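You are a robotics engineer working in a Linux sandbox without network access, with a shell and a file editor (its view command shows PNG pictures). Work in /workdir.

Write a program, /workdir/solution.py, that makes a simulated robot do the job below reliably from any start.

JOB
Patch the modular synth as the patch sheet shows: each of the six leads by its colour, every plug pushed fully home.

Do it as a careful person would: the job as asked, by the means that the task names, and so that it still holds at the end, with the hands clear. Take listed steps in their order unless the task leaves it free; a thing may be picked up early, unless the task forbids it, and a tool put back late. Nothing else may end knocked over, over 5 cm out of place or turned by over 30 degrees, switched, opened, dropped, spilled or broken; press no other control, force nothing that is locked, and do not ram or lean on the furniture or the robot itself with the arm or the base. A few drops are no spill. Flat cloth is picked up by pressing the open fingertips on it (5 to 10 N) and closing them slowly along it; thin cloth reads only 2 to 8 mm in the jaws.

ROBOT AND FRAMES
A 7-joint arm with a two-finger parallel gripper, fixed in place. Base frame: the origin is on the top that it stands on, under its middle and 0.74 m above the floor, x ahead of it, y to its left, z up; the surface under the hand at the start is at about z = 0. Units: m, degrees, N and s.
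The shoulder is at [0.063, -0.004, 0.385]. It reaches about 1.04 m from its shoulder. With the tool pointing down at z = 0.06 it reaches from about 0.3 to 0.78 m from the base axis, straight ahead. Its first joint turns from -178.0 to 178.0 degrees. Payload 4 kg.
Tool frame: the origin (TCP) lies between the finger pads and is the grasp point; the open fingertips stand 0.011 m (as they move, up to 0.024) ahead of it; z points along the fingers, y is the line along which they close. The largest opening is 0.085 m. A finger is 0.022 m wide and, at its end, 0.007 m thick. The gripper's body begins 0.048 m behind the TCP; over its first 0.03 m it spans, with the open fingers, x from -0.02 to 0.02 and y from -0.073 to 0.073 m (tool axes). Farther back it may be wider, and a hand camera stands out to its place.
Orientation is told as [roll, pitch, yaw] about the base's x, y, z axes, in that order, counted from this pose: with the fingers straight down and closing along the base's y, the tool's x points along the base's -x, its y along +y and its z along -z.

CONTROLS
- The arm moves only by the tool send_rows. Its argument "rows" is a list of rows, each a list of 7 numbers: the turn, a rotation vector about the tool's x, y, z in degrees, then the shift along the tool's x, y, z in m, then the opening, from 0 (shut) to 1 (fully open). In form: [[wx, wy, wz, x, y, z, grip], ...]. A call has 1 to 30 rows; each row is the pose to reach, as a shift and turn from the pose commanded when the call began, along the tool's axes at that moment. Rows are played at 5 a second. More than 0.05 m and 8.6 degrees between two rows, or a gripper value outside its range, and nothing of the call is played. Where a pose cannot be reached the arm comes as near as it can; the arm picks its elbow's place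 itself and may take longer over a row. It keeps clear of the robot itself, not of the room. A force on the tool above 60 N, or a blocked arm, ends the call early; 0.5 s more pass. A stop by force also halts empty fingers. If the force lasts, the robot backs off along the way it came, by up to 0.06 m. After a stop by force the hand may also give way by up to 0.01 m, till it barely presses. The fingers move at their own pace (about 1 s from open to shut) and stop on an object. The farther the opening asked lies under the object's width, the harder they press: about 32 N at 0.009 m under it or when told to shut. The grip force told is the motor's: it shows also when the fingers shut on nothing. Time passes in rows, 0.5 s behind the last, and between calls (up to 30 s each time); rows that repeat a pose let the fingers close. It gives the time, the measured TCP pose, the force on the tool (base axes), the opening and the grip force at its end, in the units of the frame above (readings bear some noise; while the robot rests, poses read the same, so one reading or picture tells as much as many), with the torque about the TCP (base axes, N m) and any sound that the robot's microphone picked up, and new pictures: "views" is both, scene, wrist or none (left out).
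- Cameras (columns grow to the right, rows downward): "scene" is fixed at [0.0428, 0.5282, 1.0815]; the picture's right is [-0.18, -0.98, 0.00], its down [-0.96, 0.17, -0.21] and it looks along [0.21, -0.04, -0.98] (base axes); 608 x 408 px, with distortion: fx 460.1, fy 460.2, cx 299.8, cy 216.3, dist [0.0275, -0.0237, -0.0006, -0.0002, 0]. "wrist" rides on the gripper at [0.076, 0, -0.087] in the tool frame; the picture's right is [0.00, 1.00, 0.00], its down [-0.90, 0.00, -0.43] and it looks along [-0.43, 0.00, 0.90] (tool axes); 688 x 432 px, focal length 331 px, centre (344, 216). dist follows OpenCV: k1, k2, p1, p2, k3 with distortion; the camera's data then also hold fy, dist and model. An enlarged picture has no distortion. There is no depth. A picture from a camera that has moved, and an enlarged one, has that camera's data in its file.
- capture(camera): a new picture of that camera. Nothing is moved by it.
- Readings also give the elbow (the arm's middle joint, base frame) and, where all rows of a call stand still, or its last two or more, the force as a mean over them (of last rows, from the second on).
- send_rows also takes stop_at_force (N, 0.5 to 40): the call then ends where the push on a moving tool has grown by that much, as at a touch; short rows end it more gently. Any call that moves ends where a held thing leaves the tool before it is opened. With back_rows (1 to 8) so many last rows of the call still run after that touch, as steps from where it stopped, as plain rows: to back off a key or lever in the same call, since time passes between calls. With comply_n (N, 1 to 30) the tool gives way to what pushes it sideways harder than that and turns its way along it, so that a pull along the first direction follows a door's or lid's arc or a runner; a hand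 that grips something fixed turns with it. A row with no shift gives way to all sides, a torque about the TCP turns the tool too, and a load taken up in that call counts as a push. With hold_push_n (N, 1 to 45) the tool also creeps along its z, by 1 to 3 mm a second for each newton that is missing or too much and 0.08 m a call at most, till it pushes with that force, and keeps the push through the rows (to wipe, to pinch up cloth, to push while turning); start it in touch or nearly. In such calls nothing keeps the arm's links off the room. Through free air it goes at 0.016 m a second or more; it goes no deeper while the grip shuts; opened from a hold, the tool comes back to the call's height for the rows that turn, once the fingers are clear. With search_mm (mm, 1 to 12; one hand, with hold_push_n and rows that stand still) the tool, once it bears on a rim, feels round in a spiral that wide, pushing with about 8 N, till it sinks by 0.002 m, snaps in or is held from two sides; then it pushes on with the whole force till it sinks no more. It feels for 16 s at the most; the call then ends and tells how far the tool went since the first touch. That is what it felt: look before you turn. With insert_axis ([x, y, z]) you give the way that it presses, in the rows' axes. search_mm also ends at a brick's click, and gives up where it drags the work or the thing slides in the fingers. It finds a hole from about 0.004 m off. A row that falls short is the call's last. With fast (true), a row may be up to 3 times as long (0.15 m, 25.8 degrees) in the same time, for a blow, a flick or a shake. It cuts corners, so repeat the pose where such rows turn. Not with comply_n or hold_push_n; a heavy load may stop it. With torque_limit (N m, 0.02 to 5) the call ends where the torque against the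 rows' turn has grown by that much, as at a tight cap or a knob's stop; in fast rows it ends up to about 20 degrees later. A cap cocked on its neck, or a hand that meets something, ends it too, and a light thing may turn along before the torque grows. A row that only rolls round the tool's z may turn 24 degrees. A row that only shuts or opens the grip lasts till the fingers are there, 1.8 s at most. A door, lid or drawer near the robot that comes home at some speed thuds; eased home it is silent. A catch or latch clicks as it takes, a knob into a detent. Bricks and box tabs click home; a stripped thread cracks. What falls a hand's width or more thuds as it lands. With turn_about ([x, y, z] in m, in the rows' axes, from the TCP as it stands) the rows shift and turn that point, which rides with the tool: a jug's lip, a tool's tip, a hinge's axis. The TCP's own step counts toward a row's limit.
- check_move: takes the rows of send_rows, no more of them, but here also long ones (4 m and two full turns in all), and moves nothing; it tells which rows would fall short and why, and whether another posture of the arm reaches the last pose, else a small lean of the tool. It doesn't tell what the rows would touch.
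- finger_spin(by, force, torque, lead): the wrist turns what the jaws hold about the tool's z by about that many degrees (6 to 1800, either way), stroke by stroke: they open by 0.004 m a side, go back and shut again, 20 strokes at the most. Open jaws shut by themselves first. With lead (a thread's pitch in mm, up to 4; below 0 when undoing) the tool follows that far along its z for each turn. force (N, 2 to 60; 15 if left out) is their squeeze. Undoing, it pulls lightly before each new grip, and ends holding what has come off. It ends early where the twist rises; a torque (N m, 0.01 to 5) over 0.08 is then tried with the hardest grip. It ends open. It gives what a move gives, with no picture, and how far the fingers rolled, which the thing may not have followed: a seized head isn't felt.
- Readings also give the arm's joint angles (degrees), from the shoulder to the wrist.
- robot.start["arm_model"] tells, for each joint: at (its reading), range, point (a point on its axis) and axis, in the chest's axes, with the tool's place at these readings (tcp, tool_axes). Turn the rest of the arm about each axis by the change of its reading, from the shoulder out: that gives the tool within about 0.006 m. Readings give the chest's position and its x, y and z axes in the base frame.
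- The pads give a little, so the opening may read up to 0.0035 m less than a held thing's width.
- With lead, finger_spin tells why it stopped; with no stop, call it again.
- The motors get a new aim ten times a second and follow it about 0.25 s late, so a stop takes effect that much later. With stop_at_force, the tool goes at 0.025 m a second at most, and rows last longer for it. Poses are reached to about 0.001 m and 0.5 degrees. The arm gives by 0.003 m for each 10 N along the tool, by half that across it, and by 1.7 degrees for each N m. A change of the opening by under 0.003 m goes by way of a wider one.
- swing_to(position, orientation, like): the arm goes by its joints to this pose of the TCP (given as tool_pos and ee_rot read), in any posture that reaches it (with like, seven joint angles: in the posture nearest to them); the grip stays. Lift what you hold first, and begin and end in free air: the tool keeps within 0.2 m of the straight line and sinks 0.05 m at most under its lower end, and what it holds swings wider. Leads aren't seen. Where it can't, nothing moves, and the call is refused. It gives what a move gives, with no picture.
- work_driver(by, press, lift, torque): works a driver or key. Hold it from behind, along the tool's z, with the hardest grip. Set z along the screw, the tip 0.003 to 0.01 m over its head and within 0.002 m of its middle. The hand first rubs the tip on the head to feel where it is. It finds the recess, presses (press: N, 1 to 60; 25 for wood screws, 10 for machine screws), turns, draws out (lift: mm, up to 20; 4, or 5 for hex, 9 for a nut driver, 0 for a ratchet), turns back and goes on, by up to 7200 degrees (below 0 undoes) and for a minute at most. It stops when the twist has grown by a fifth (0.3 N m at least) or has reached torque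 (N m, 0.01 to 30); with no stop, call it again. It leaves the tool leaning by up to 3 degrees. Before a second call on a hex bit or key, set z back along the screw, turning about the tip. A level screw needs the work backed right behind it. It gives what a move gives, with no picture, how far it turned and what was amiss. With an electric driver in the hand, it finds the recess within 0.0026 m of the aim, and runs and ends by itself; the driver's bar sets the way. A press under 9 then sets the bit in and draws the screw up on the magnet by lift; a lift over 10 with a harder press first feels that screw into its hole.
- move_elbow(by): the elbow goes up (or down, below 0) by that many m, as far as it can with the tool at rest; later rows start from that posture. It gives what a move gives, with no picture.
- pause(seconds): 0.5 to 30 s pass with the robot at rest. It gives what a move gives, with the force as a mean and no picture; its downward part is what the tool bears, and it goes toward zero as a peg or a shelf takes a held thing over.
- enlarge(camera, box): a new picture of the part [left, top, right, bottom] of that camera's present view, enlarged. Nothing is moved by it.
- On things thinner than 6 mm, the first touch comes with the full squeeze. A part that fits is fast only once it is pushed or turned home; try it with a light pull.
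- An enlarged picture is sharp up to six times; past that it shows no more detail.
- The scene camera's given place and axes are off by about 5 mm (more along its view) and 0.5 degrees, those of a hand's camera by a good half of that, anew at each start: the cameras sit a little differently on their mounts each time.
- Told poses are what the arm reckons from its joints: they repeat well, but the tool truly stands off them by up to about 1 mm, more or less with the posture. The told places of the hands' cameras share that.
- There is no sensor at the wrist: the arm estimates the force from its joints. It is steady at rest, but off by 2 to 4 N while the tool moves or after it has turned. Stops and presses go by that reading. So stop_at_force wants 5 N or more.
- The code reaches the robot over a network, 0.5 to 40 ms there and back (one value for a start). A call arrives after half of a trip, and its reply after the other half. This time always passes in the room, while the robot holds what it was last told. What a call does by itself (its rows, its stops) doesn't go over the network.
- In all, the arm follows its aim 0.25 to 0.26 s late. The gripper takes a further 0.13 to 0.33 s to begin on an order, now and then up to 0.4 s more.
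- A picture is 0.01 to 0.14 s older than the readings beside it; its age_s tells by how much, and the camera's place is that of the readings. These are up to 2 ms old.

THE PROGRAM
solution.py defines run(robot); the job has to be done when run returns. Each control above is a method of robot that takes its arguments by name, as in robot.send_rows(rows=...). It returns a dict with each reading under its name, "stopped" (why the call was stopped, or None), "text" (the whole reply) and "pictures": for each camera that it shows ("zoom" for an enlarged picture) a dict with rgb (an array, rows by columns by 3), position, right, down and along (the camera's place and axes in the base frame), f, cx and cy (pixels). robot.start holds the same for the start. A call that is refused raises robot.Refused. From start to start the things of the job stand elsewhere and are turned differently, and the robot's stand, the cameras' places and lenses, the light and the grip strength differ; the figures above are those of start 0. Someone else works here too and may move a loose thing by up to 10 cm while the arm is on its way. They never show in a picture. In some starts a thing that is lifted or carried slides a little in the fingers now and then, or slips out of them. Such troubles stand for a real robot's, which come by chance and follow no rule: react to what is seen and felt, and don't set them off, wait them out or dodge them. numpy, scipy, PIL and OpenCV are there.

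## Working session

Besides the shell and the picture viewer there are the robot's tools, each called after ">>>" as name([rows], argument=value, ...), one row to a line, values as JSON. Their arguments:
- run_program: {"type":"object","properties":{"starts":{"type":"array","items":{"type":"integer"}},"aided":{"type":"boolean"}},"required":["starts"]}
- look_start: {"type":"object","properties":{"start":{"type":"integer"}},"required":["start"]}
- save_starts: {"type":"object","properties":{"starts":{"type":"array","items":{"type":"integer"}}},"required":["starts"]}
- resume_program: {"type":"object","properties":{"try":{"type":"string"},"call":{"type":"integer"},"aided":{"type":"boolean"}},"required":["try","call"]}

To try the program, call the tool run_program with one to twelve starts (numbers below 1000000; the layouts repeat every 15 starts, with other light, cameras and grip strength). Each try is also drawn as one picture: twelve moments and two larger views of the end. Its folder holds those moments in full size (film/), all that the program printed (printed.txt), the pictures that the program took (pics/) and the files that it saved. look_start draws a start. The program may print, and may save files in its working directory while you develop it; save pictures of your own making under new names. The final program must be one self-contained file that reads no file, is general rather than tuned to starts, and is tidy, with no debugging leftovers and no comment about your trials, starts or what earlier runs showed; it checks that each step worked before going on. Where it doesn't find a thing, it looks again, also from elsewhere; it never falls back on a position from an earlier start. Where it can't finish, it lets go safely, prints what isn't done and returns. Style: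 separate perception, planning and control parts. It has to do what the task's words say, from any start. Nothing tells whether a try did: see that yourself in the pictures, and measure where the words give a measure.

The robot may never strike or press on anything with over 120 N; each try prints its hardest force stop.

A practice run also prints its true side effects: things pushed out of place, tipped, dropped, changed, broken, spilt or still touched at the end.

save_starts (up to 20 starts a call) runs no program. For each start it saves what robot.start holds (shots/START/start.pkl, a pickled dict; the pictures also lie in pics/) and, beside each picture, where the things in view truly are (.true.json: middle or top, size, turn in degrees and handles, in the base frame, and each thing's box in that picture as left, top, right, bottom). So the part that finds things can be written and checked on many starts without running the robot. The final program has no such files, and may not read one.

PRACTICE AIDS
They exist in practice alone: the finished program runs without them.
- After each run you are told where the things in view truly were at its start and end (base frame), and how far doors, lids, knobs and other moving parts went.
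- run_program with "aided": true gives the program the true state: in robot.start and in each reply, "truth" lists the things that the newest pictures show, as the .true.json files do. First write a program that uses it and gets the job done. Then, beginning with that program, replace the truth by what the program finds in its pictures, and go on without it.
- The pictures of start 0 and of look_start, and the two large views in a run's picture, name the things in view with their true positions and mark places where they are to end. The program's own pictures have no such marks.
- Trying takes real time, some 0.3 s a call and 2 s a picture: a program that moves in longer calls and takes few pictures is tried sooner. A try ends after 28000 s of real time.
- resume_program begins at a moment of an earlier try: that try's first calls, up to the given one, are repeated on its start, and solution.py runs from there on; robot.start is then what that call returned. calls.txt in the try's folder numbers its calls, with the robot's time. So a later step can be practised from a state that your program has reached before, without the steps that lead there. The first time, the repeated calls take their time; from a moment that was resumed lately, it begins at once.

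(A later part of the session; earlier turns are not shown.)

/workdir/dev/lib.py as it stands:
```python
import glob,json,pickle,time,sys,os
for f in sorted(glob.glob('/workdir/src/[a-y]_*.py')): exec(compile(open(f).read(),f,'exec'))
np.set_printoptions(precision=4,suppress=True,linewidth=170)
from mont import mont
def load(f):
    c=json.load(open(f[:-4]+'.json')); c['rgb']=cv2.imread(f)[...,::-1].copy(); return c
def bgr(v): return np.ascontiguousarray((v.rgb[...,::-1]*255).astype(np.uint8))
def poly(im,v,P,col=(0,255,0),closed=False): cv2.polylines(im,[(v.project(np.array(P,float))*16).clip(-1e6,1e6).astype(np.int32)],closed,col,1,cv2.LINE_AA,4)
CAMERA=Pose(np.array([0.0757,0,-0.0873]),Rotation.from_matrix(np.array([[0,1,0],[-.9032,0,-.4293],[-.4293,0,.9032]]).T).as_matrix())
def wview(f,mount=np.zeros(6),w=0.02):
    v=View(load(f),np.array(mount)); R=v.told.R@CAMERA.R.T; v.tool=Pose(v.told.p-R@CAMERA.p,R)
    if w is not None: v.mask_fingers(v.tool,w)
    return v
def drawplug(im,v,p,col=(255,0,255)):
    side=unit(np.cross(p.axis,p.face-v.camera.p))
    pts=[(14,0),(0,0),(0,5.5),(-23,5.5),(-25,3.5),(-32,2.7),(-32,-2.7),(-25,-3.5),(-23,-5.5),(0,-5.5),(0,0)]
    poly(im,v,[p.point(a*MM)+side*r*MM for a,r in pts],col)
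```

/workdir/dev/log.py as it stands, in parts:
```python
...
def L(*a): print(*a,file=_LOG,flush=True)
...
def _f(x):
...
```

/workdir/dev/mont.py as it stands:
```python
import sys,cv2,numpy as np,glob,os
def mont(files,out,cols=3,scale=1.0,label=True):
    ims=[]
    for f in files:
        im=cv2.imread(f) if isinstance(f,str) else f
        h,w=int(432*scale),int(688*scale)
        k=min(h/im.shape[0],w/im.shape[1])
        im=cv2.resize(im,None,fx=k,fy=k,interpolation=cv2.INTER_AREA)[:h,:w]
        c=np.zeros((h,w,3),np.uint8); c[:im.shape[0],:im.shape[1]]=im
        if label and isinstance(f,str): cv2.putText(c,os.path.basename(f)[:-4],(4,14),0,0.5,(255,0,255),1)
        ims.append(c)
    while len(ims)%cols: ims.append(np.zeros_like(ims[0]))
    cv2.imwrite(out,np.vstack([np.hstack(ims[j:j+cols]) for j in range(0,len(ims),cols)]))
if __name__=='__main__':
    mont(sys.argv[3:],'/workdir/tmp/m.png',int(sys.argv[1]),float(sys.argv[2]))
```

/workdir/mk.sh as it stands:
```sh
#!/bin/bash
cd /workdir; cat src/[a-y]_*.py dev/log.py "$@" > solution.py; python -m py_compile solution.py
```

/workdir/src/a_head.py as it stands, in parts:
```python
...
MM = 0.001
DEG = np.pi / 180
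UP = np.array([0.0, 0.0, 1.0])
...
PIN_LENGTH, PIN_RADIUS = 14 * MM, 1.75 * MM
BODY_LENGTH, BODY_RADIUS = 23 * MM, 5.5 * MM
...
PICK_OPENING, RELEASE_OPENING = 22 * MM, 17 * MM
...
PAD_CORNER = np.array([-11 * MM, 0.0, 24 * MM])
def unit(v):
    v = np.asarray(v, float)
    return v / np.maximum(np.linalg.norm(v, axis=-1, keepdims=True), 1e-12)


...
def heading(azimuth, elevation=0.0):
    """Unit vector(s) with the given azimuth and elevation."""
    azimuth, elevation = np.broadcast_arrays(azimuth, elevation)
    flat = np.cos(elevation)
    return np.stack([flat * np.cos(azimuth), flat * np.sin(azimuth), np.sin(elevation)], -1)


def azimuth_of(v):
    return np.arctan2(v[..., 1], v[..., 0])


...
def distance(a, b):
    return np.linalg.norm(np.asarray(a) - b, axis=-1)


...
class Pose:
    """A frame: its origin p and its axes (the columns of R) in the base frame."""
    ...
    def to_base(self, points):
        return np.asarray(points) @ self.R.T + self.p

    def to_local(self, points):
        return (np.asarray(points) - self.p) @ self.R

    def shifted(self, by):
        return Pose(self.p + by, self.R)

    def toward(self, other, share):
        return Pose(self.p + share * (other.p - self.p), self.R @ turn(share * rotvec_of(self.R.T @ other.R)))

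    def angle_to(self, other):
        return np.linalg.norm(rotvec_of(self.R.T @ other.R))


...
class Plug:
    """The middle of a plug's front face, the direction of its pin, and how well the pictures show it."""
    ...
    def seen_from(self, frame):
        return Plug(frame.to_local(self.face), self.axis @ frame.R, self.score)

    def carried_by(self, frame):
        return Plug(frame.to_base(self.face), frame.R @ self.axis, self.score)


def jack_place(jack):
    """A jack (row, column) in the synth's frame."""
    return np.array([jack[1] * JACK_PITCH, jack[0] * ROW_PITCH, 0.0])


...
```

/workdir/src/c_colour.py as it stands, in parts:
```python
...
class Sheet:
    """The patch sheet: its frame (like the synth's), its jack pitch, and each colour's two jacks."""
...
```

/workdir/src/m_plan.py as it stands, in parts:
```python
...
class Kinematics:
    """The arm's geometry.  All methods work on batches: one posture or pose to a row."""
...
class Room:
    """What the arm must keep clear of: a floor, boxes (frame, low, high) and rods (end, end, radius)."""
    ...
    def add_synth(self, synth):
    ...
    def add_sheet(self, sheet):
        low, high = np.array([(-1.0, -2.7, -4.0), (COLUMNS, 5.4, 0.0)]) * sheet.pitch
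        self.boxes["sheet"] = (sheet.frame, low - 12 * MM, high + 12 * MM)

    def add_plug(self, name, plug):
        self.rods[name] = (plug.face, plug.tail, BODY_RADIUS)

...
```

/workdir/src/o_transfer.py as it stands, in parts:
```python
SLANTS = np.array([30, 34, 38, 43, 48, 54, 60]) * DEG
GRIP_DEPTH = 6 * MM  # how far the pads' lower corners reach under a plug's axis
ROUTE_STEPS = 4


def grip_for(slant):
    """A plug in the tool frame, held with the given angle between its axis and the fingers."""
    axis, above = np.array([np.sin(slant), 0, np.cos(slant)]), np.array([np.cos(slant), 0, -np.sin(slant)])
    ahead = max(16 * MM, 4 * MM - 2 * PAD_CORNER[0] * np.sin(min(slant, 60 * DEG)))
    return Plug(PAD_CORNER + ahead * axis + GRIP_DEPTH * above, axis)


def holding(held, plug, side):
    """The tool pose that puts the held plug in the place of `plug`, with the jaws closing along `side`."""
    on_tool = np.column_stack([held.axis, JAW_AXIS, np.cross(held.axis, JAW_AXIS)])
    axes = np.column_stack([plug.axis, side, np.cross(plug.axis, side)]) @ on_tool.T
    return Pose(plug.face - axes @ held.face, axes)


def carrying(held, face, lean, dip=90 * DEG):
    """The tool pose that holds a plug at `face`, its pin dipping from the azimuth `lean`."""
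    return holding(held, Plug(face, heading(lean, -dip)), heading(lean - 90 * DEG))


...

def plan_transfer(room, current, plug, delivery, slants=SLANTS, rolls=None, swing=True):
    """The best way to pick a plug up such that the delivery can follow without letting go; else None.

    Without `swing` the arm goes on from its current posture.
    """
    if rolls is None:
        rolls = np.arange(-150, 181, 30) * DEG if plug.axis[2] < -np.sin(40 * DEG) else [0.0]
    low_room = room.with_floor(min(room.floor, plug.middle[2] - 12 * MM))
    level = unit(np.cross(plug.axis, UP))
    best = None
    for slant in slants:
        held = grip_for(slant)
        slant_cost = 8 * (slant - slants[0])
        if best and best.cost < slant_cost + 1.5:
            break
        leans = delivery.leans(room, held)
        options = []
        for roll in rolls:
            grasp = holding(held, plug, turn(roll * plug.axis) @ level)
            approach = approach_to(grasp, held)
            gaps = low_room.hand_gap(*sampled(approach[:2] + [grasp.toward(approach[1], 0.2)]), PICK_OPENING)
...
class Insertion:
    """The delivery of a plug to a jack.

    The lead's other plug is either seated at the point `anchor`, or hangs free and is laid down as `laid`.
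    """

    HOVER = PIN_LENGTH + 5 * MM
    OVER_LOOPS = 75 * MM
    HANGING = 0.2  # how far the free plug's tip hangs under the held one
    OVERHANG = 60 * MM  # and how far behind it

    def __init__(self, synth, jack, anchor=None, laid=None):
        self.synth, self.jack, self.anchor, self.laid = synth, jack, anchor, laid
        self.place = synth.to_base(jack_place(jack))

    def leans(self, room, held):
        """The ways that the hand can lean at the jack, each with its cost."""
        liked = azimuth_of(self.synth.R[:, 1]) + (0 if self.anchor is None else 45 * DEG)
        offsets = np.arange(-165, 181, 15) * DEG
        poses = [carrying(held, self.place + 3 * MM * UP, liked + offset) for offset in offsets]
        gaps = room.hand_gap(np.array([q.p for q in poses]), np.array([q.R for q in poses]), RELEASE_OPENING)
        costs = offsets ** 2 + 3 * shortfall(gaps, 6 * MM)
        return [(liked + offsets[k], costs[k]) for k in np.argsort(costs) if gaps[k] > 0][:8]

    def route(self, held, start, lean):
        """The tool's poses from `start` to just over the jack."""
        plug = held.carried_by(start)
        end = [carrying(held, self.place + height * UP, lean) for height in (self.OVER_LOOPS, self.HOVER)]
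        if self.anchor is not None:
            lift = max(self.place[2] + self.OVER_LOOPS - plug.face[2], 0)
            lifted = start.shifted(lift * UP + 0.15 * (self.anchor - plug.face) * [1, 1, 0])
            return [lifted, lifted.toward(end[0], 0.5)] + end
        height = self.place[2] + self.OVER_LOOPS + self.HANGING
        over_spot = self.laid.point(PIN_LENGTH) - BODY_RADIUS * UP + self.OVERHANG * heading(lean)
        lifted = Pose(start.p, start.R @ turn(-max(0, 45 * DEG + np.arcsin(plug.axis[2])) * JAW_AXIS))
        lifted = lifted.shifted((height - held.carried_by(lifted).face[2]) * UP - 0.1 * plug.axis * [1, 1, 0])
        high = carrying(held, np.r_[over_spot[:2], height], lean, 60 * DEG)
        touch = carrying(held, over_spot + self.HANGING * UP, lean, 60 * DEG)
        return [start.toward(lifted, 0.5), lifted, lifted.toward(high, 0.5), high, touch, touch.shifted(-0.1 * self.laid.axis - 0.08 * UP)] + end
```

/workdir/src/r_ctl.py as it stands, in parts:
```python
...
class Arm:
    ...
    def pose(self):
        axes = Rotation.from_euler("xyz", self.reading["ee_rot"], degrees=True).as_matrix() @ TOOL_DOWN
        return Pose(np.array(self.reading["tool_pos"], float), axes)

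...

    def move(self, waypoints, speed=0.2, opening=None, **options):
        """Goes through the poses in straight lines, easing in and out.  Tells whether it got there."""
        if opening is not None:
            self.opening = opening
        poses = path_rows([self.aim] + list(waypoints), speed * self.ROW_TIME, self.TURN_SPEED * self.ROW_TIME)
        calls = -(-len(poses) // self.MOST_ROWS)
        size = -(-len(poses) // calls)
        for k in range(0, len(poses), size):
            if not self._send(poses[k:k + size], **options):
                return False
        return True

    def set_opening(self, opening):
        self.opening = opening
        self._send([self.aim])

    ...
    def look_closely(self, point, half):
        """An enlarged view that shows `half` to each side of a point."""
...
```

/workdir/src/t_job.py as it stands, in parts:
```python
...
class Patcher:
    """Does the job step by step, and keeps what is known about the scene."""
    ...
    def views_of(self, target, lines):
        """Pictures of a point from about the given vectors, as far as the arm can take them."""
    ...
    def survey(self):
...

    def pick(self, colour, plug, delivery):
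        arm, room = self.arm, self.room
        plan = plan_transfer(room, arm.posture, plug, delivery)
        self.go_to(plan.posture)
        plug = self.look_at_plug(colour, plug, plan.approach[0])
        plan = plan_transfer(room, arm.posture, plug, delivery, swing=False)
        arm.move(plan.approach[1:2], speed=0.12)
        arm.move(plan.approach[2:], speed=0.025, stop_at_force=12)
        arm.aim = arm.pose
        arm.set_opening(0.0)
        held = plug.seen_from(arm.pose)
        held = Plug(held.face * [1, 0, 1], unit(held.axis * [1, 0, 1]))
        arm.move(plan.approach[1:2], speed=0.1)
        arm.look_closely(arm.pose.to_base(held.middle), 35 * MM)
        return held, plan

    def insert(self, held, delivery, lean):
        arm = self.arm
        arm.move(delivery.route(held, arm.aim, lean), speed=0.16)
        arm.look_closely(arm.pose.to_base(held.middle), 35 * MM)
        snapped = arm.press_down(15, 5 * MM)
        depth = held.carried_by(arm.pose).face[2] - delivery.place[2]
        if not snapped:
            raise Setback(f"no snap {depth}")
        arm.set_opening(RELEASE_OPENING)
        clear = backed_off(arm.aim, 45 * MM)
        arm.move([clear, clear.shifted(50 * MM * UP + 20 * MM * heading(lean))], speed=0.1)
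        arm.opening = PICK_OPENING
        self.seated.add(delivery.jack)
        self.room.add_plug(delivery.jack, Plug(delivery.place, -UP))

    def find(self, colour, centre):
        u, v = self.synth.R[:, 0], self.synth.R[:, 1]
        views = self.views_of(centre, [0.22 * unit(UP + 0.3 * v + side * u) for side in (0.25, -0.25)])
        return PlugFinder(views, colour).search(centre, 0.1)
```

View /workdir/tmp/m.png

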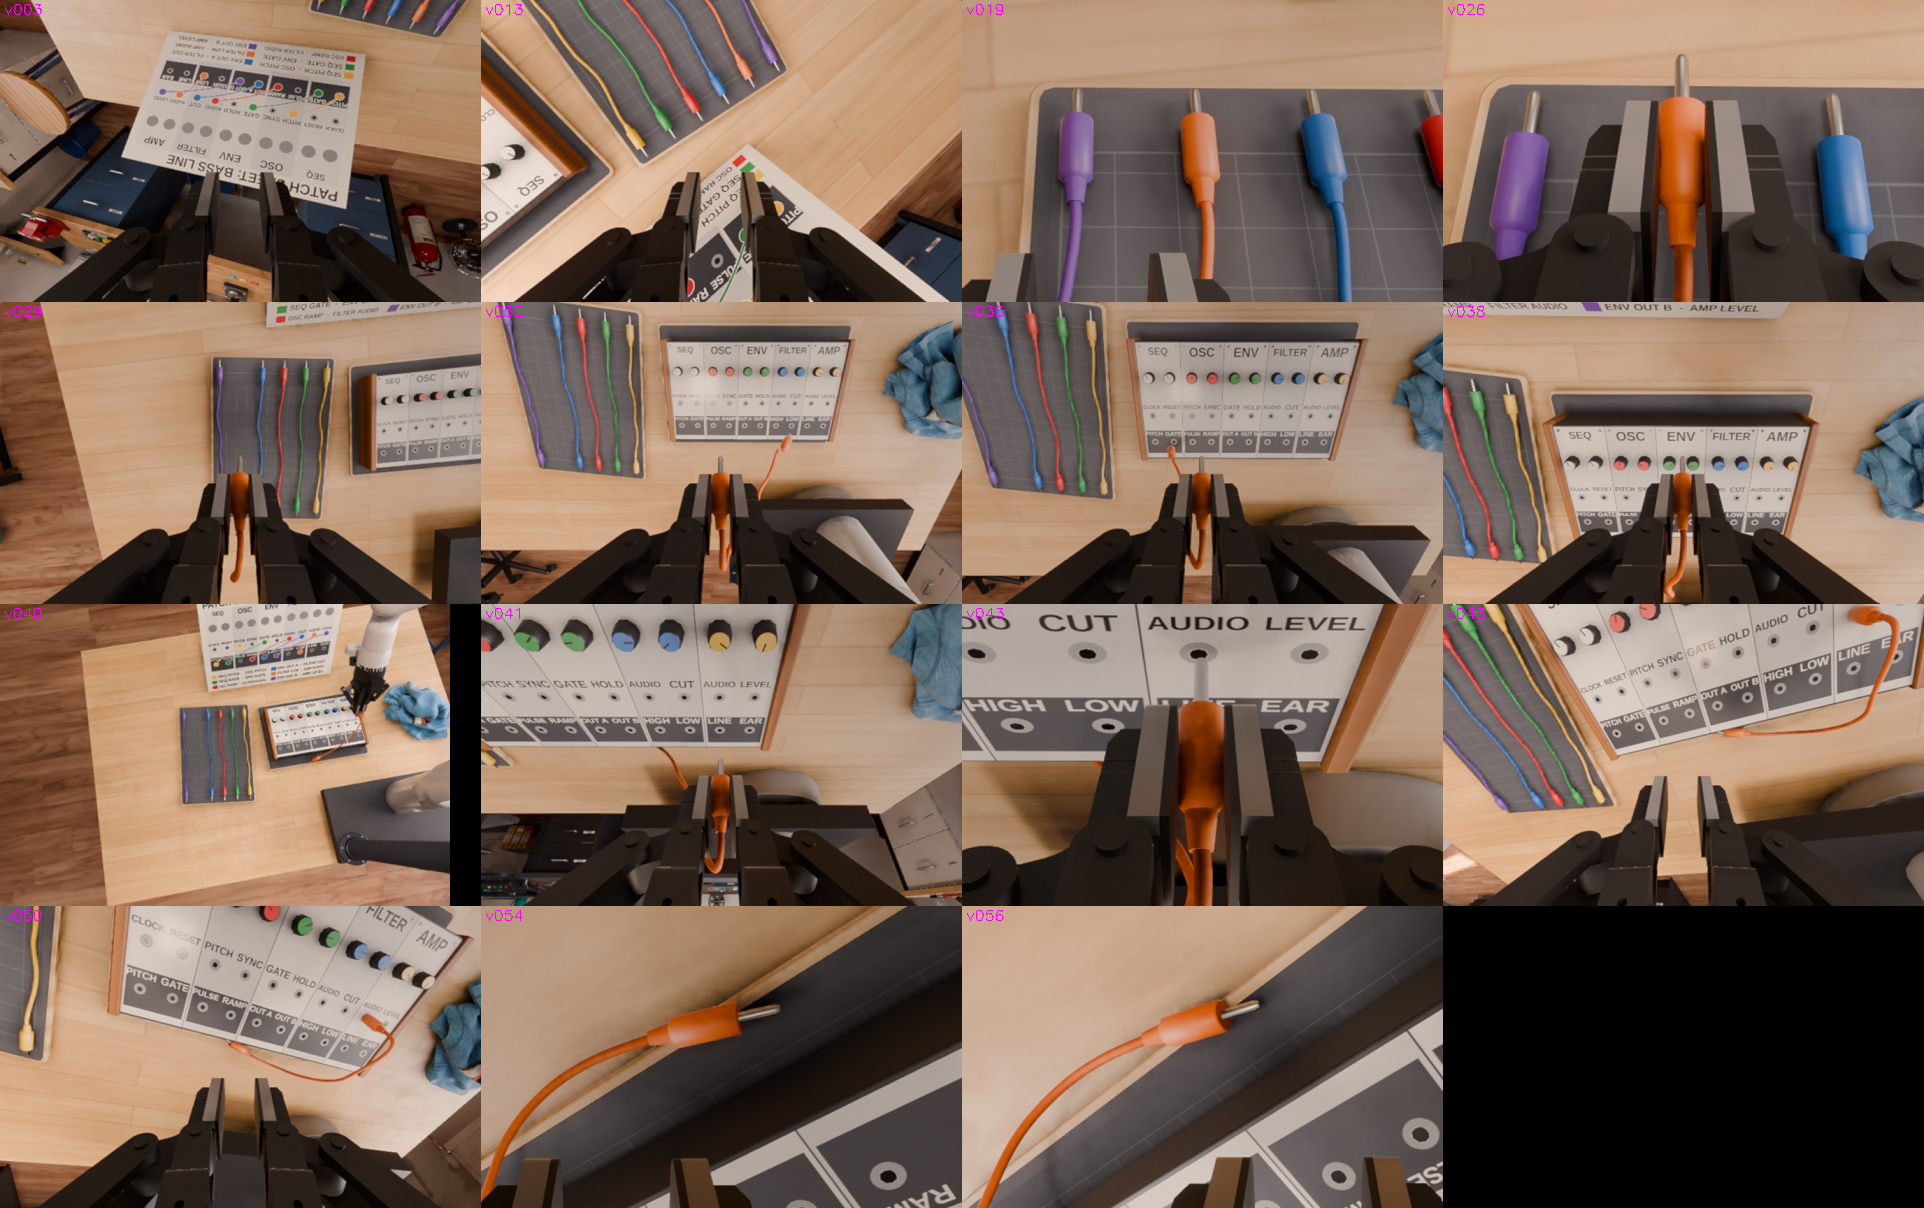

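```bash
cd /workdir/dev && cat > t_map.py <<'E'
from lib import *
lay=pickle.load(open('lay.pkl','rb'))
AZ=list(range(170,261,10))
for s in (0,5,6,11,14):
    st=pickle.load(open(f'../shots/{s}/start.pkl','rb')); S=Pose(*lay[s])
    kin=Kinematics(st); room=Room(kin); room.add_synth(S); room.floor=room.CLUTTER_HEIGHT
    room.add_sheet(Sheet(Pose(np.array([0.58,0.40,0.093]),np.column_stack([[0,-1,0],[.5,0,.866],[-.866,0,.5]])),0.0387,{}))
    cur=np.radians(st['joint angles'])
    print(s,'az:      ',''.join(f'{a:7d}' for a in AZ), np.degrees(kin.limits[1]) if s==0 else '')
    for c,o,i in [('orange',7,8),('purple',5,9),('blue',4,7),('red',3,6),('green',1,4),('yellow',0,2)]:
        for a,b in (((0,o),(1,i)),((1,i),(0,o))):
            if a[0]==1 and c not in('orange','green'): continue
            J=S.to_base(jack_place(a)); room.add_plug('x',Plug(J,-UP)); out=''
            for az in AZ:
                ax=S.R@heading(az*DEG); F=J+0.185*ax; l=S.to_local(F)
                F[2]=0.0615 if l[1]>-0.02 and l[0]>-0.01 else 0.0055
                p=plan_transfer(room,cur,Plug(F,ax),Insertion(S,b,anchor=J))
                out+='      -' if p is None else f' {p.slant/DEG:2.0f}/{min(p.cost,9.9):.1f}'
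            print(f'  {c:7}{a[0]}  ',out)
        for k in (a,b): room.add_plug(k,Plug(S.to_base(jack_place(k)),-UP))
E
python t_map.py
```

```text
0 az:           170    180    190    200    210    220    230    240    250    260 [175. 126. 175. 145. 175. 117. 175.]
  orange 0         -      -      -      -      - 54/6.7      -      -      -      -
  orange 1         -      - 30/2.8      -      -      - 60/8.3 54/5.6 54/5.5      -
  purple 0         -      -      -      -      - 54/7.0      -      -      -      -
  blue   0         -      -      -      -      - 54/4.6      -      -      -      -
  red    0    60/6.5 54/5.8 54/5.3 54/4.7 54/4.3 54/4.2 54/4.0      -      -      -
  green  0    54/4.8 54/4.5 54/4.3 54/4.0 54/3.9 54/3.9 54/3.8 48/2.9 48/2.9 48/2.9
  green  1         -      -      -      -      -      -      - 60/5.3 60/5.3      -
  yellow 0    48/4.1 48/3.7 48/3.3 48/3.1 48/3.3 48/3.1 48/3.0 48/2.9 48/2.9 48/3.0
5 az:           170    180    190    200    210    220    230    240    250    260 
  orange 0         - 30/2.4      -      -      -      -      -      -      -      -
  orange 1         - 30/1.8 30/1.3      -      -      -      - 54/5.3 54/5.2 54/5.4
  purple 0         -      -      -      -      -      -      -      -      -      -
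  blue   0         -      -      -      -      -      -      -      -      -      -
  red    0         -      -      -      -      -      -      -      -      -      -
  green  0    60/6.8 60/6.5 54/5.5 54/4.9 54/4.8      -      -      -      -      -
  green  1         -      -      -      -      -      -      -      -      -      -
  yellow 0    60/6.1 54/5.6 48/4.3 48/3.8 48/3.7 48/3.1      -      -      -      -
6 az:           170    180    190    200    210    220    230    240    250    260 
  orange 0         -      -      -      -      -      -      -      -      -      -
  orange 1         -      -      -      -      -      -      -      -      -      -
  purple 0         -      -      -      -      -      -      -      -      -      -
  blue   0         -      -      -      -      -      -      -      -      -      -
  red    0         -      -      -      - 54/5.8 54/5.2      -      -      -      -
  green  0    60/5.8 54/5.6 54/5.2 54/4.8 54/4.4 54/4.0 54/4.0 48/3.0 54/3.8      -
  green  1         -      -      -      -      -      -      -      -      -      -
  yellow 0    54/5.1 48/4.8 48/4.2 48/3.6 48/3.2 48/3.2 48/3.0 48/3.0 48/3.0 48/3.0
11 az:           170    180    190    200    210    220    230    240    250    260 
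  orange 0    34/4.0 30/2.2      -      -      - 54/5.8      -      -      -      -
  orange 1         - 30/1.7 30/1.4      -      -      -      - 54/5.5 54/5.7 54/5.8
  purple 0         -      -      -      -      -      -      -      -      -      -
  blue   0         -      -      -      -      -      -      -      -      -      -
  red    0         -      -      -      -      - 54/5.9      -      -      -      -
  green  0         -      -      -      - 54/5.6 54/5.2      -      -      -      -
  green  1         -      -      -      -      -      -      - 60/6.0 60/6.0 60/6.0
  yellow 0         -      - 60/6.7 48/4.6 48/4.5 48/3.7      -      -      -      -
14 az:           170    180    190    200    210    220    230    240    250    260 
  orange 0         -      -      -      -      -      -      -      -      -      -
  orange 1         -      -      -      -      -      -      -      -      -      -
  purple 0         -      -      -      -      -      -      -      -      -      -
  blue   0         -      -      -      -      - 60/6.8      -      -      -      -
  red    0         - 60/6.9 60/6.7 60/6.4 54/5.3 54/4.8 54/4.6      -      -      -
  green  0    54/5.5 54/5.2 54/4.8 54/4.5 54/4.1 54/3.9 54/3.9 48/3.0 48/3.0      -
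  green  1         -      -      -      -      -      -      -      -      -      -
  yellow 0    48/4.8 48/4.4 48/3.8 48/3.4 48/3.1 48/3.4 48/3.0 48/3.0 48/3.0 48/3.0
```

```bash
cd /workdir && cat > src/n_path.py <<'E'
def path_rows(waypoints, step, turn_step, blend):
    """Poses along straight lines through the waypoints, the first left out, at most a step apart.

    Starts, stops and corners are smoothed by two running means over `blend` poses.
    """
    lengths = [max(distance(a.p, b.p) / step, a.angle_to(b) / turn_step, 1e-6) for a, b in zip(waypoints, waypoints[1:])]
    marks = np.r_[0, np.cumsum(lengths)]
    places = np.interp(np.linspace(0, marks[-1], int(np.ceil(marks[-1])) + 1), marks, np.arange(len(marks)))
    places = np.pad(np.minimum(places, len(lengths) - 1e-9), 2 * blend - 2, "edge")
    line = [waypoints[int(place)].toward(waypoints[int(place) + 1], place % 1) for place in places]
    weights = np.convolve(np.ones(blend), np.ones(blend)) / blend ** 2
    windows = [line[k:k + len(weights)] for k in range(1, len(line) - len(weights) + 1)]
    return [Pose(weights @ [pose.p for pose in window],
                 Rotation.from_matrix([pose.R for pose in window]).mean(weights).as_matrix()) for window in windows]


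E
python - <<'E'
s=open('src/r_ctl.py').read()
s=s.replace("speed=0.2, opening=None, **options","speed=0.2, opening=None, blend=2, **options")
s=s.replace("self.TURN_SPEED * self.ROW_TIME)","self.TURN_SPEED * self.ROW_TIME, blend)")
open('src/r_ctl.py','w').write(s)
s=open('src/o_transfer.py').read()
s=s.replace("touch.shifted(-0.1 * self.laid.axis - 0.08 * UP)] + end","] + end").replace("touch, ]","touch]")
s=s.replace("liked = azimuth_of(self.synth.R[:, 1]) + (0 if self.anchor is None else 45 * DEG)","liked = azimuth_of(self.synth.R[:, 1]) + (-30 if self.anchor is None else 45) * DEG")
s=s.replace("self.OVERHANG * heading(lean)\n","self.OVERHANG * heading(lean)\n")
s+='''class Placement:
    """The delivery of a plug to the pose `laid`, from which it can be picked up better."""

    def __init__(self, laid, height):
        self.laid, self.height = laid, height

    def leans(self, room, held):
        return [(azimuth_of(self.laid.axis), 0.0)]

    def route(self, held, start, lean):
        end = carrying(held, self.laid.face + 2 * MM * UP, lean, 0.0)
        lifted = start.shifted(max(self.height - held.carried_by(start).face[2], 0) * UP)
        over = end.shifted((self.height - self.laid.face[2]) * UP)
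        return [lifted, lifted.toward(over, 0.5), over, end]


'''
s=s.replace("slant_cost = 8 * (slant - slants[0])","slant_cost = 8 * abs(slant - slants[0])")
open('src/o_transfer.py','w').write(s)
s=open('src/t_job.py').read()
s=s.replace("arm.move(delivery.route(held, arm.aim, lean), speed=0.16)","arm.move(delivery.route(held, arm.aim, lean), speed=0.14, blend=4)")
s=s.replace("        arm.opening = PICK_OPENING\n","        arm.set_opening(PICK_OPENING)\n")
s=s.replace("    def find(self",'''    def put_down(self, held, delivery, lean):
        arm = self.arm
        arm.move(delivery.route(held, arm.aim, lean), speed=0.1)
        arm.set_opening(PICK_OPENING)
        arm.move([arm.aim.shifted(60 * MM * UP)], speed=0.1)

    def find(self''')
open('src/t_job.py','w').write(s)
s=open('dev/log.py').read()
s+='''
def save_state(j,name,**extra):
    import pickle
    def enc(x):
        if isinstance(x,Pose): return ('Pose',x.p,x.R)
        if isinstance(x,Plug): return ('Plug',x.face,x.axis,x.score)
        if isinstance(x,dict): return {k:enc(v) for k,v in x.items()}
        if isinstance(x,tuple): return ('tuple',*map(enc,x))
        if isinstance(x,list): return list(map(enc,x))
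        return x
    d={k:enc(v) for k,v in vars(j).items() if k not in('robot','arm','kinematics','room')}
    pickle.dump(dict(j=d,room=enc(dict(floor=j.room.floor,boxes=j.room.boxes,rods=j.room.rods)),arm=enc(dict(aim=j.arm.aim,opening=j.arm.opening,mount=j.arm.mount)),reading=j.arm.reading,start=j.robot.start,n=j.robot.n,extra=enc(extra)),open(f'state_{name}.pkl','wb'))
    L('SAVED',name,'call',j.robot.n)
def load_state(robot,path):
    import pickle
    def dec(x):
        if isinstance(x,tuple): return Pose(*x[1:]) if x[0]=='Pose' else Plug(*x[1:]) if x[0]=='Plug' else tuple(map(dec,x[1:]))
        if isinstance(x,dict): return {k:dec(v) for k,v in x.items()}
        if isinstance(x,list): return list(map(dec,x))
        return x
    d=pickle.load(open(path,'rb'))
    class R:
        start=d['start']; Refused=robot.Refused
        def __getattr__(s,n): return getattr(robot,n)
    j=Patcher(R()); vars(j).update(dec(d['j'])); vars(j.room).update(dec(d['room'])); vars(j.arm).update(dec(d['arm'])); j.arm.reading=d['reading']; j.robot.n=d['n']
    return j,dec(d['extra'])
'''
open('dev/log.py','w').write(s)
E
cat > dev/e5.py <<'E'
def run(robot):
    j=Patcher(robot); j.survey(); S=j.synth; arm=j.arm
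    for c in ('orange','purple','blue','red','green','yellow'):
        save_state(j,c)
        out,inn=j.patch[c]
        ax=-S.R[:,0]; tip=jack_place(inn)+[-0.205,0.015,0]
        if tip[0]<-0.045: tip[2]=-0.05
        else: tip[0]=max(tip[0],0.0)
        laid=Plug(S.to_base(tip)+BODY_RADIUS*UP-PIN_LENGTH*ax,ax)
        d=Insertion(S,inn,laid=laid); L('want',_f(laid))
        held,plan=j.pick(c,j.loose[c],d)
        j.insert(held,d,plan.lean)
        def find(at): return [p for p in j.find(c,at) if distance(p.face,S.to_base(jack_place(inn)))>0.03][0]
        p=find(laid.middle)
        d=Insertion(S,out,anchor=d.place)
        t=plan_transfer(j.room,arm.posture,p,d)
        if t is None or t.cost>4.5:
            ax=S.R@heading(255*DEG)
            laid=Plug(S.to_base([max(0.01,inn[1]*0.028-0.14),0.0,BODY_RADIUS]),ax); L('want',_f(laid))
            e=Placement(laid,S.p[2]+0.04)
            held,plan=j.pick(c,p,e,np.array([80,70,90,60,100])*DEG)
            j.put_down(held,e,plan.lean)
            p=find(laid.middle)
        held,plan=j.pick(c,p,d)
        j.insert(held,d,plan.lean)
        j.views_of(d.place,[0.25*UP])
E
sed -i 's/def pick(self, colour, plug, delivery):/def pick(self, colour, plug, delivery, slants=SLANTS):/; s/plan_transfer(room, arm.posture, plug, delivery)/plan_transfer(room, arm.posture, plug, delivery, slants)/; s/plan_transfer(room, arm.posture, plug, delivery, swing=False)/plan_transfer(room, arm.posture, plug, delivery, slants, swing=False)/' src/t_job.py; ./mk.sh dev/e5.py
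```

```text
(no output)
```

>>> run_program(starts=[0], aided=true)

```text
start 0: the program crashed; ended at 94 s after 54 calls; force stops 0; side effects: none; picture: runs/008_start0/film.png
truly, at the start (base frame, m): yellow patch lead middle [0.293, 0.401, 0.012]; yellow patch plug middle [0.161, 0.417, 0.014], turned -97.0 degrees; yellow patch plug middle [0.425, 0.384, 0.014], turned -97.0 degrees; green patch lead middle [0.298, 0.44, 0.012]; green patch plug middle [0.166, 0.457, 0.014], turned -97.0 degrees; green patch plug middle [0.43, 0.424, 0.014], turned -97.0 degrees; red patch lead middle [0.303, 0.48, 0.012]; red patch plug middle [0.171, 0.497, 0.014], turned -97.0 degrees; red patch plug middle [0.435, 0.464, 0.014], turned -97.0 degrees; blue patch lead middle [0.308, 0.52, 0.012]; blue patch plug middle [0.176, 0.536, 0.014], turned -97.0 degrees; blue patch plug middle [0.44, 0.503, 0.014], turned -97.0 degrees; orange patch lead middle [0.313, 0.56, 0.012]; orange patch plug middle [0.181, 0.576, 0.014], turned -97.0 degrees; orange patch plug middle [0.445, 0.543, 0.014], turned -97.0 degrees; purple patch lead middle [0.318, 0.599, 0.012]
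truly, at the end (base frame, m): yellow patch lead middle [0.293, 0.401, 0.012]; yellow patch plug middle [0.161, 0.417, 0.014], turned -97.0 degrees; yellow patch plug middle [0.425, 0.384, 0.014], turned -97.0 degrees; green patch lead middle [0.298, 0.44, 0.012]; green patch plug middle [0.166, 0.457, 0.014], turned -97.0 degrees; green patch plug middle [0.43, 0.424, 0.014], turned -97.0 degrees; red patch lead middle [0.303, 0.48, 0.012]; red patch plug middle [0.171, 0.497, 0.014], turned -97.0 degrees; red patch plug middle [0.435, 0.464, 0.014], turned -97.0 degrees; blue patch lead middle [0.308, 0.52, 0.012]; blue patch plug middle [0.176, 0.536, 0.014], turned -97.0 degrees; blue patch plug middle [0.44, 0.503, 0.014], turned -97.0 degrees; orange patch lead middle [0.27, 0.135, 0.085]; orange patch plug middle [0.281, 0.238, 0.061], turned -174.0 degrees; orange patch plug middle [0.311, 0.078, 0.064], turned -110.0 degrees; purple patch lead middle [0.318, 0.599, 0.012]
Traceback (most recent call last):
  File "solution.py", line 1233, in run
    held,plan=j.pick(c,p,d)
              ~~~~~~^^^^^^^
  File "solution.py", line 1169, in g
    try: r=f(*a,**k)
           ~^^^^^^^^
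  File "solution.py", line 1077, in pick
    self.go_to(plan.posture)
               ^^^^^^^^^^^^
AttributeError: 'NoneType' object has no attribute 'posture'
```

```bash
cd /workdir; R=$(ls -d runs/* | tail -1); grep -v "send_rows\|swing_to" $R/log.txt | cut -c1-200 | tail -n +10
```

```text
 survey -> None 6.4s
SAVED orange call 15
want Plug[c(42.0 55.0 5.5) az180 dip-0 s0.00]
  plan_transfer -> Transfer[c0.9 slant30 roll0 lean60 [ 76  75 -20  71 -98 -77  37]] 0.2s
      #19 enlarge
        true orange c(-273.0 -93.6 -41.6) az83|263 dip0 tool(-153.2 34.2 -107.1)
        true orange c(-241.5 170.6 -41.6) az83|263 dip0 tool(-1.8 35.5 111.7)
      #21 enlarge
        true orange c(-273.0 -93.6 -41.6) az83|263 dip0 tool(-153.5 -36.8 -107.2)
        true orange c(-241.5 170.6 -41.6) az83|263 dip0 tool(-2.1 -34.8 111.6)
  look_at_plug orange -> Plug[c(-241.0 172.8 -43.2) az84 dip1 s0.50] 0.5s
  plan_transfer -> Transfer[c0.4 slant30 roll0 lean60 [ 75  72 -20  80 -96 -75  30]] 0.1s
      #26 enlarge
        true orange c(-273.0 -93.6 -41.6) az83|263 dip0 tool(-153.0 -3.7 -195.3)
        true orange c(-242.5 169.6 -25.6) az83|263 dip0 tool(-4.4 -0.9 24.6)
 pick orange -> [Held[(-0.0 -0.0 35.7) 29.8 s0.00], Transfer[c0.4 slant30 roll0 lean60 [ 75  72 -20  80 -96 -75  30]]] 0.8s
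      #29 enlarge
        true orange c(91.3 31.5 4.4) az126|306 dip0 tool(-56.8 -111.0 82.7)
        true orange c(225.2 40.3 28.4) az70|250 dip88 tool(-3.7 0.6 25.1)
 insert -> None 0.1s
      #35 capture
        true orange c(76.2 39.4 5.4) az121|301 dip0 tool(28.0 34.6 124.3)
        true orange c(224.2 39.3 8.4) az70|250 dip89 tool(74.3 172.2 95.6)
      #37 capture
        true orange c(76.2 39.4 5.4) az121|301 dip0 tool(7.1 24.4 135.3)
        true orange c(224.2 39.3 8.4) az70|250 dip89 tool(-41.9 162.3 157.8)
 find orange -> [Plug[c(77.8 39.0 6.2) az121 dip-5 s0.30], Plug[c(-18.5 -18.4 2.4) az279 dip-24 s0.20], Plug[c(-19.0 -0.1 0.4) az85 dip-8 s0.14]] 0.6s
 plan_transfer -> None 0.1s
want Plug[c(86.3 8.7 5.5) az255 dip-0 s0.00]
  plan_transfer -> Transfer[c2.5 slant90 roll0 lean255 [ 60  26  22 133 -28  19  16]] 0.0s
      #40 enlarge
        true orange c(76.2 39.4 5.4) az121|301 dip0 tool(4.6 33.5 103.9)
        true orange c(224.2 39.3 8.4) az70|250 dip89 tool(-71.0 160.4 94.1)
      #42 enlarge
        true orange c(76.2 39.4 5.4) az121|301 dip0 tool(4.0 -36.5 103.6)
        true orange c(224.2 39.3 8.4) az70|250 dip89 tool(-71.6 90.3 93.3)
  look_at_plug orange -> Plug[c(77.2 39.2 3.3) az121 dip1 s0.40] 0.4s
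  plan_transfer -> Transfer[c1.4 slant80 roll0 lean255 [ 52  26  20 134 -28  18  24]] 0.0s
      #47 enlarge
        true orange c(77.2 39.4 21.4) az121|301 dip0 tool(4.2 -0.5 21.0)
        true orange c(224.2 39.3 8.4) az70|250 dip89 tool(-73.0 125.3 22.2)
 pick orange -> [Held[(12.0 -0.0 24.1) 79.9 s0.00], Transfer[c1.4 slant80 roll0 lean255 [ 52  26  20 134 -28  18  24]]] 0.5s
 put_down -> None 0.0s
      #52 capture
        true orange c(64.4 8.3 5.4) az6|186 dip0 tool(46.5 15.7 137.3)
        true orange c(224.2 39.3 8.4) az70|250 dip89 tool(-57.7 -87.5 66.8)
      #54 capture
        true orange c(64.4 8.3 5.4) az6|186 dip0 tool(43.2 19.5 126.6)
        true orange c(224.2 39.3 8.4) az70|250 dip89 tool(-49.1 -114.5 134.3)
 find orange -> [Plug[c(65.1 9.1 8.4) az182 dip-16 s0.31], Plug[c(64.3 13.5 21.6) az27 dip-61 s0.25], Plug[c(59.8 4.8 -3.3) az281 dip72 s0.20]] 0.5s
  plan_transfer -> None 0.1s
```

```bash
cd /workdir && R=$(ls -d runs/* | tail -1); python dev/mont.py 3 0.8 $R/v0{35,37,40,47,52,54}.png; grep "#2[3-9]\|#3[0-3]\|#4[3-9]\|#50" $R/log.txt | cut -c1-250
```

```text
      #23 send_rows7 t=40.6 p=(-243.2 151.3 -25.3) F=[-1.2, -2.0, 3.2] w=0.0228 q=[73, 82, -15, 67, -92, -72, 35]
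      #24 send_rows1 t=41.9 p=(-242.7 151.1 -25.2) F=[-1.9, -3.6, 4.8] w=0.0106 q=[73, 82, -15, 67, -92, -72, 35]
      #25 send_rows3 t=43.0 p=(-243.6 150.7 -9.3) F=[-0.2, 2.2, -0.8] w=0.0106 q=[72, 80, -15, 68, -92, -73, 36]
      #26 enlarge
      #27 send_rows21 t=47.8 p=(-87.8 81.3 308.6) F=[1.5, -1.5, -0.2] w=0.0106 q=[26, 34, -54, 82, -145, -78, 78]
      #28 send_rows21 t=52.5 p=(232.5 54.1 48.4) F=[2.0, -1.0, -1.3] w=0.0106 q=[-33, 60, -49, 115, -148, -49, 116]
      #29 enlarge
      #30 send_rows10 t=56.8 p=(232.5 54.1 27.3) F=[2.0, -0.1, 0.4] w=0.0106 q=[-33, 65, -48, 113, -148, -50, 117] the tool went since the first touch: [-0.0002, -0.0001, -0.014] heard: snap stopped in row 10: it sank and bears again, or is held from
      #31 send_rows1 t=58.0 p=(232.5 54.1 27.2) F=[2.2, -0.7, -1.2] w=0.0167 q=[-33, 65, -48, 113, -148, -50, 117]
      #32 send_rows7 t=59.9 p=(254.5 92.4 115.7) F=[3.2, -0.5, -1.4] w=0.0167 q=[-38, 57, -55, 105, -155, -66, 122]
      #33 send_rows1 t=60.8 p=(254.5 92.4 115.7) F=[3.1, -0.7, -1.1] w=0.0217 q=[-38, 57, -55, 105, -155, -66, 122]
      #43 send_rows6 t=77.7 p=(80.6 33.4 42.9) F=[2.2, -1.9, -0.3] w=0.0217 q=[43, 38, -1, 137, -37, -4, 24]
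      #44 send_rows7 t=79.6 p=(80.3 33.2 24.7) F=[0.2, 1.1, 4.8] w=0.0217 q=[40, 42, -5, 137, -36, -9, 23]
      #45 send_rows1 t=80.9 p=(81.1 33.7 25.1) F=[1.3, -0.3, 5.8] w=0.0106 q=[40, 42, -5, 137, -36, -10, 23]
      #46 send_rows3 t=82.0 p=(81.5 33.3 41.5) F=[-0.3, 1.3, 0.1] w=0.0106 q=[42, 38, -2, 137, -36, -5, 24]
      #47 enlarge
      #48 send_rows22 t=87.0 p=(88.4 15.5 27.0) F=[1.7, 4.2, -6.0] w=0.0106 q=[18, 46, -25, 126, 30, 20, 100]
      #49 send_rows1 t=88.1 p=(88.4 15.6 27.2) F=[1.8, 3.8, -6.1] w=0.0217 q=[18, 46, -25, 126, 30, 20, 100]
      #50 send_rows5 t=89.7 p=(88.3 15.4 87.4) F=[-0.4, 4.0, -4.1] w=0.0217 q=[11, 38, -34, 125, 24, 30, 103]
```

View /workdir/tmp/m.png

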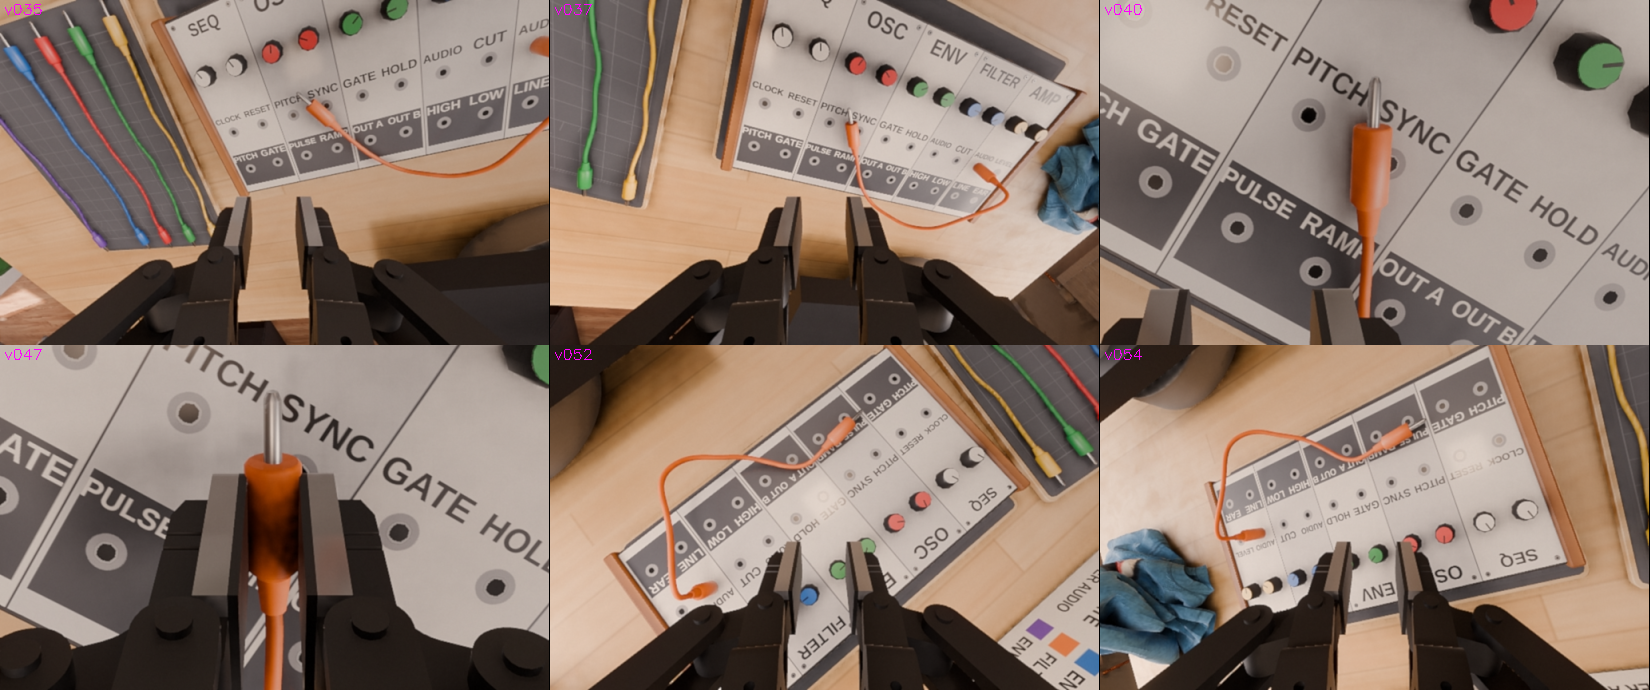

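```bash
cd /workdir && python - <<'E'
s=open('src/o_transfer.py').read()
s=s[:s.index('class Placement')]
a=s.index('def grip_for'); b=s.index('def holding')
s=s[:a]+'''def grip_for(slant):
    """A plug in the tool frame, held with the given angle between its axis and the fingers.

    The pads reach down to the plug's underside and leave its front face free.
    """
    axis, above = np.array([np.sin(slant), 0, np.cos(slant)]), np.array([np.cos(slant), 0, -np.sin(slant)])
    corners = PAD_CORNER * np.array([[1, 1, 1], [-1, 1, 1]])
    free = np.interp(slant / DEG, (30, 60, 80, 120), (5 * MM, 3.5 * MM, 1 * MM, 3 * MM))
    return Plug((corners[1] @ axis + free) * axis + ((corners @ above).min() + BODY_RADIUS) * above, axis)


'''+s[b:]
s=s.replace("GRIP_DEPTH = 6 * MM  # how far the pads' lower corners reach under a plug's axis\n","STEEP_SLANTS = np.array([80, 90, 70, 100, 60, 110, 50, 120, 40, 30]) * DEG\n")
s=s.replace("slant_cost = 8 * abs(slant - slants[0])","slant_cost = delivery.SLANT_COST * abs(slant - slants[0])")
s=s.replace("delivery, slants=SLANTS, rolls=None, swing=True","delivery, rolls=None, swing=True").replace("    best = None\n    for slant in slants:","    best, slants = None, delivery.SLANTS\n    for slant in slants:")
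s=s.replace("    HOVER = PIN_LENGTH","    SLANTS, SLANT_COST = SLANTS, 8\n    HOVER = PIN_LENGTH")
s+='''class Regrip:
    """The delivery of a plug that cannot be picked up at a slant fit for plugging.

    It is set down as `laid`, and the hand sinks round it with the jaws ajar to the grip of the transfer `onward`.
    """

    SLANTS, SLANT_COST = STEEP_SLANTS, 2
    PLAY = 1.2 * MM

    def __init__(self, laid, onward, insertion):
        self.laid, self.onward, self.insertion = laid, onward, insertion

    def leans(self, room, held):
        return [(self.onward.lean, 0.0)]

    def around(self, held):
        return carrying(held, self.laid.face + self.PLAY * UP, azimuth_of(self.laid.axis), 0.0)

    def set_down(self, held, start):
        height = self.insertion.place[2] + 30 * MM
        lifted = start.shifted(max(height - held.carried_by(start).face[2], 0) * UP)
        over = self.around(held).shifted((height - self.laid.face[2]) * UP)
        return [lifted, lifted.toward(over, 0.5), over, self.around(held)]

    def pivot(self, held):
        slants = np.linspace(np.arctan2(held.axis[0], held.axis[2]), self.onward.slant, 7)
        return [self.around(grip_for(slant)) for slant in slants[1:]]

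    def route(self, held, start, lean):
        onward = self.insertion.route(grip_for(self.onward.slant), self.onward.approach[1], lean)
        return self.set_down(held, start) + self.pivot(held)[1::2] + onward


'''
open('src/o_transfer.py','w').write(s)
s=open('src/t_job.py').read()
s=s.replace(", slants=SLANTS):","):").replace("delivery, slants","delivery")
a=s.index('    def put_down'); b=s.index('    def find')
s=s[:a]+'''    def regrip(self, colour, held, delivery):
        arm = self.arm
        arm.move(delivery.set_down(held, arm.aim), speed=0.1)
        arm.set_opening(12 * MM)
        arm.look_closely(delivery.laid.middle, 35 * MM)
        arm.move(delivery.pivot(held), speed=0.1)
        arm.look_closely(delivery.laid.middle, 35 * MM)
        arm.move([arm.aim.shifted(-1.5 * MM * UP)], blend=1)
        arm.set_opening(0.0)
        held = delivery.laid.seen_from(arm.pose)
        held = Plug(held.face * [1, 0, 1], unit(held.axis * [1, 0, 1]))
        arm.move([arm.aim.shifted(20 * MM * UP)], speed=0.1)
        arm.look_closely(arm.pose.to_base(held.middle), 35 * MM)
        return held

'''+s[b:]
s=s.replace("arm.move(plan.approach[2:], speed=0.025","arm.move([plan.approach[2].shifted(-0.7 * MM * UP)], speed=0.025")
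open('src/t_job.py','w').write(s)
E
cat > dev/e5.py <<'E'
def run(robot):
    j,_=load_state(robot,'/workdir/runs/008_start0/state_orange.pkl'); S=j.synth; arm=j.arm
    for c in ('orange','purple','blue','red','green','yellow'):
        save_state(j,c)
        out,inn=j.patch[c]
        ax=-S.R[:,0]; tip=jack_place(inn)+[-0.19,0.015,0]
        if tip[0]<-0.045: tip[2]=-0.05
        else: tip[0]=max(tip[0],0.005)
        laid=Plug(S.to_base(tip)+BODY_RADIUS*UP-PIN_LENGTH*ax,ax)
        d=Insertion(S,inn,laid=laid); L('want',_f(laid))
        held,plan=j.pick(c,j.loose[c],d)
        j.insert(held,d,plan.lean)
        def find(at): return [p for p in j.find(c,at) if distance(p.face,S.to_base(jack_place(inn)))>0.03][0]
        p=find(laid.middle)
        d=Insertion(S,out,anchor=d.place)
        t=plan_transfer(j.room,arm.posture,p,d)
        if t is None or t.cost>4.5:
            ax=S.R@heading(225*DEG)
            laid=Plug(S.to_base([max(0.01,inn[1]*0.028-0.15),0.015,BODY_RADIUS]),ax); L('want',_f(laid))
            e=Regrip(laid,plan_transfer(j.room,arm.posture,laid,d),d)
            held,plan=j.pick(c,p,e)
            held=j.regrip(c,held,e)
        else: held,plan=j.pick(c,p,d)
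        j.insert(held,d,plan.lean)
        j.views_of(d.place,[0.25*UP])
E
./mk.sh dev/e5.py
```

```text
(no output)
```

>>> resume_program(try="008_start0", call=15, aided=true)

```text
start 0: the program crashed; ended at 104 s after 44 calls; force stops 0; side effects: rack orange cable a is still touched; picture: runs/009_start0/film.png
truly, at the start (base frame, m): yellow patch lead middle [0.293, 0.401, 0.012]; yellow patch plug middle [0.161, 0.417, 0.014], turned -97.0 degrees; yellow patch plug middle [0.425, 0.384, 0.014], turned -97.0 degrees; green patch lead middle [0.298, 0.44, 0.012]; green patch plug middle [0.166, 0.457, 0.014], turned -97.0 degrees; green patch plug middle [0.43, 0.424, 0.014], turned -97.0 degrees; red patch lead middle [0.303, 0.48, 0.012]; red patch plug middle [0.171, 0.497, 0.014], turned -97.0 degrees; red patch plug middle [0.435, 0.464, 0.014], turned -97.0 degrees; blue patch lead middle [0.308, 0.52, 0.012]; blue patch plug middle [0.176, 0.536, 0.014], turned -97.0 degrees; blue patch plug middle [0.44, 0.503, 0.014], turned -97.0 degrees; orange patch lead middle [0.313, 0.56, 0.012]; orange patch plug middle [0.181, 0.576, 0.014], turned -97.0 degrees; orange patch plug middle [0.445, 0.543, 0.014], turned -97.0 degrees; purple patch lead middle [0.318, 0.599, 0.012]
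truly, at the end (base frame, m): yellow patch lead middle [0.293, 0.401, 0.012]; yellow patch plug middle [0.161, 0.417, 0.014], turned -97.0 degrees; yellow patch plug middle [0.425, 0.384, 0.014], turned -97.0 degrees; green patch lead middle [0.298, 0.44, 0.012]; green patch plug middle [0.166, 0.457, 0.014], turned -97.0 degrees; green patch plug middle [0.43, 0.424, 0.014], turned -97.0 degrees; red patch lead middle [0.303, 0.48, 0.012]; red patch plug middle [0.171, 0.497, 0.014], turned -97.0 degrees; red patch plug middle [0.435, 0.464, 0.014], turned -97.0 degrees; blue patch lead middle [0.308, 0.52, 0.012]; blue patch plug middle [0.176, 0.536, 0.014], turned -97.0 degrees; blue patch plug middle [0.44, 0.503, 0.014], turned -97.0 degrees; orange patch lead middle [0.251, 0.067, 0.087]; orange patch plug middle [0.277, 0.112, 0.06], turned 135.0 degrees; orange patch plug middle [0.311, 0.079, 0.064], turned -110.0 degrees; purple patch lead middle [0.318, 0.599, 0.012]
Traceback (most recent call last):
  File "solution.py", line 1264, in run
    j.insert(held,d,plan.lean)
    ~~~~~~~~^^^^^^^^^^^^^^^^^^
  File "solution.py", line 1200, in g
    try: r=f(*a,**k)
           ~^^^^^^^^
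  File "solution.py", line 1119, in insert
    raise Setback(f"no snap {depth}")
<run_path>.Setback: no snap -0.004437275415329456
```

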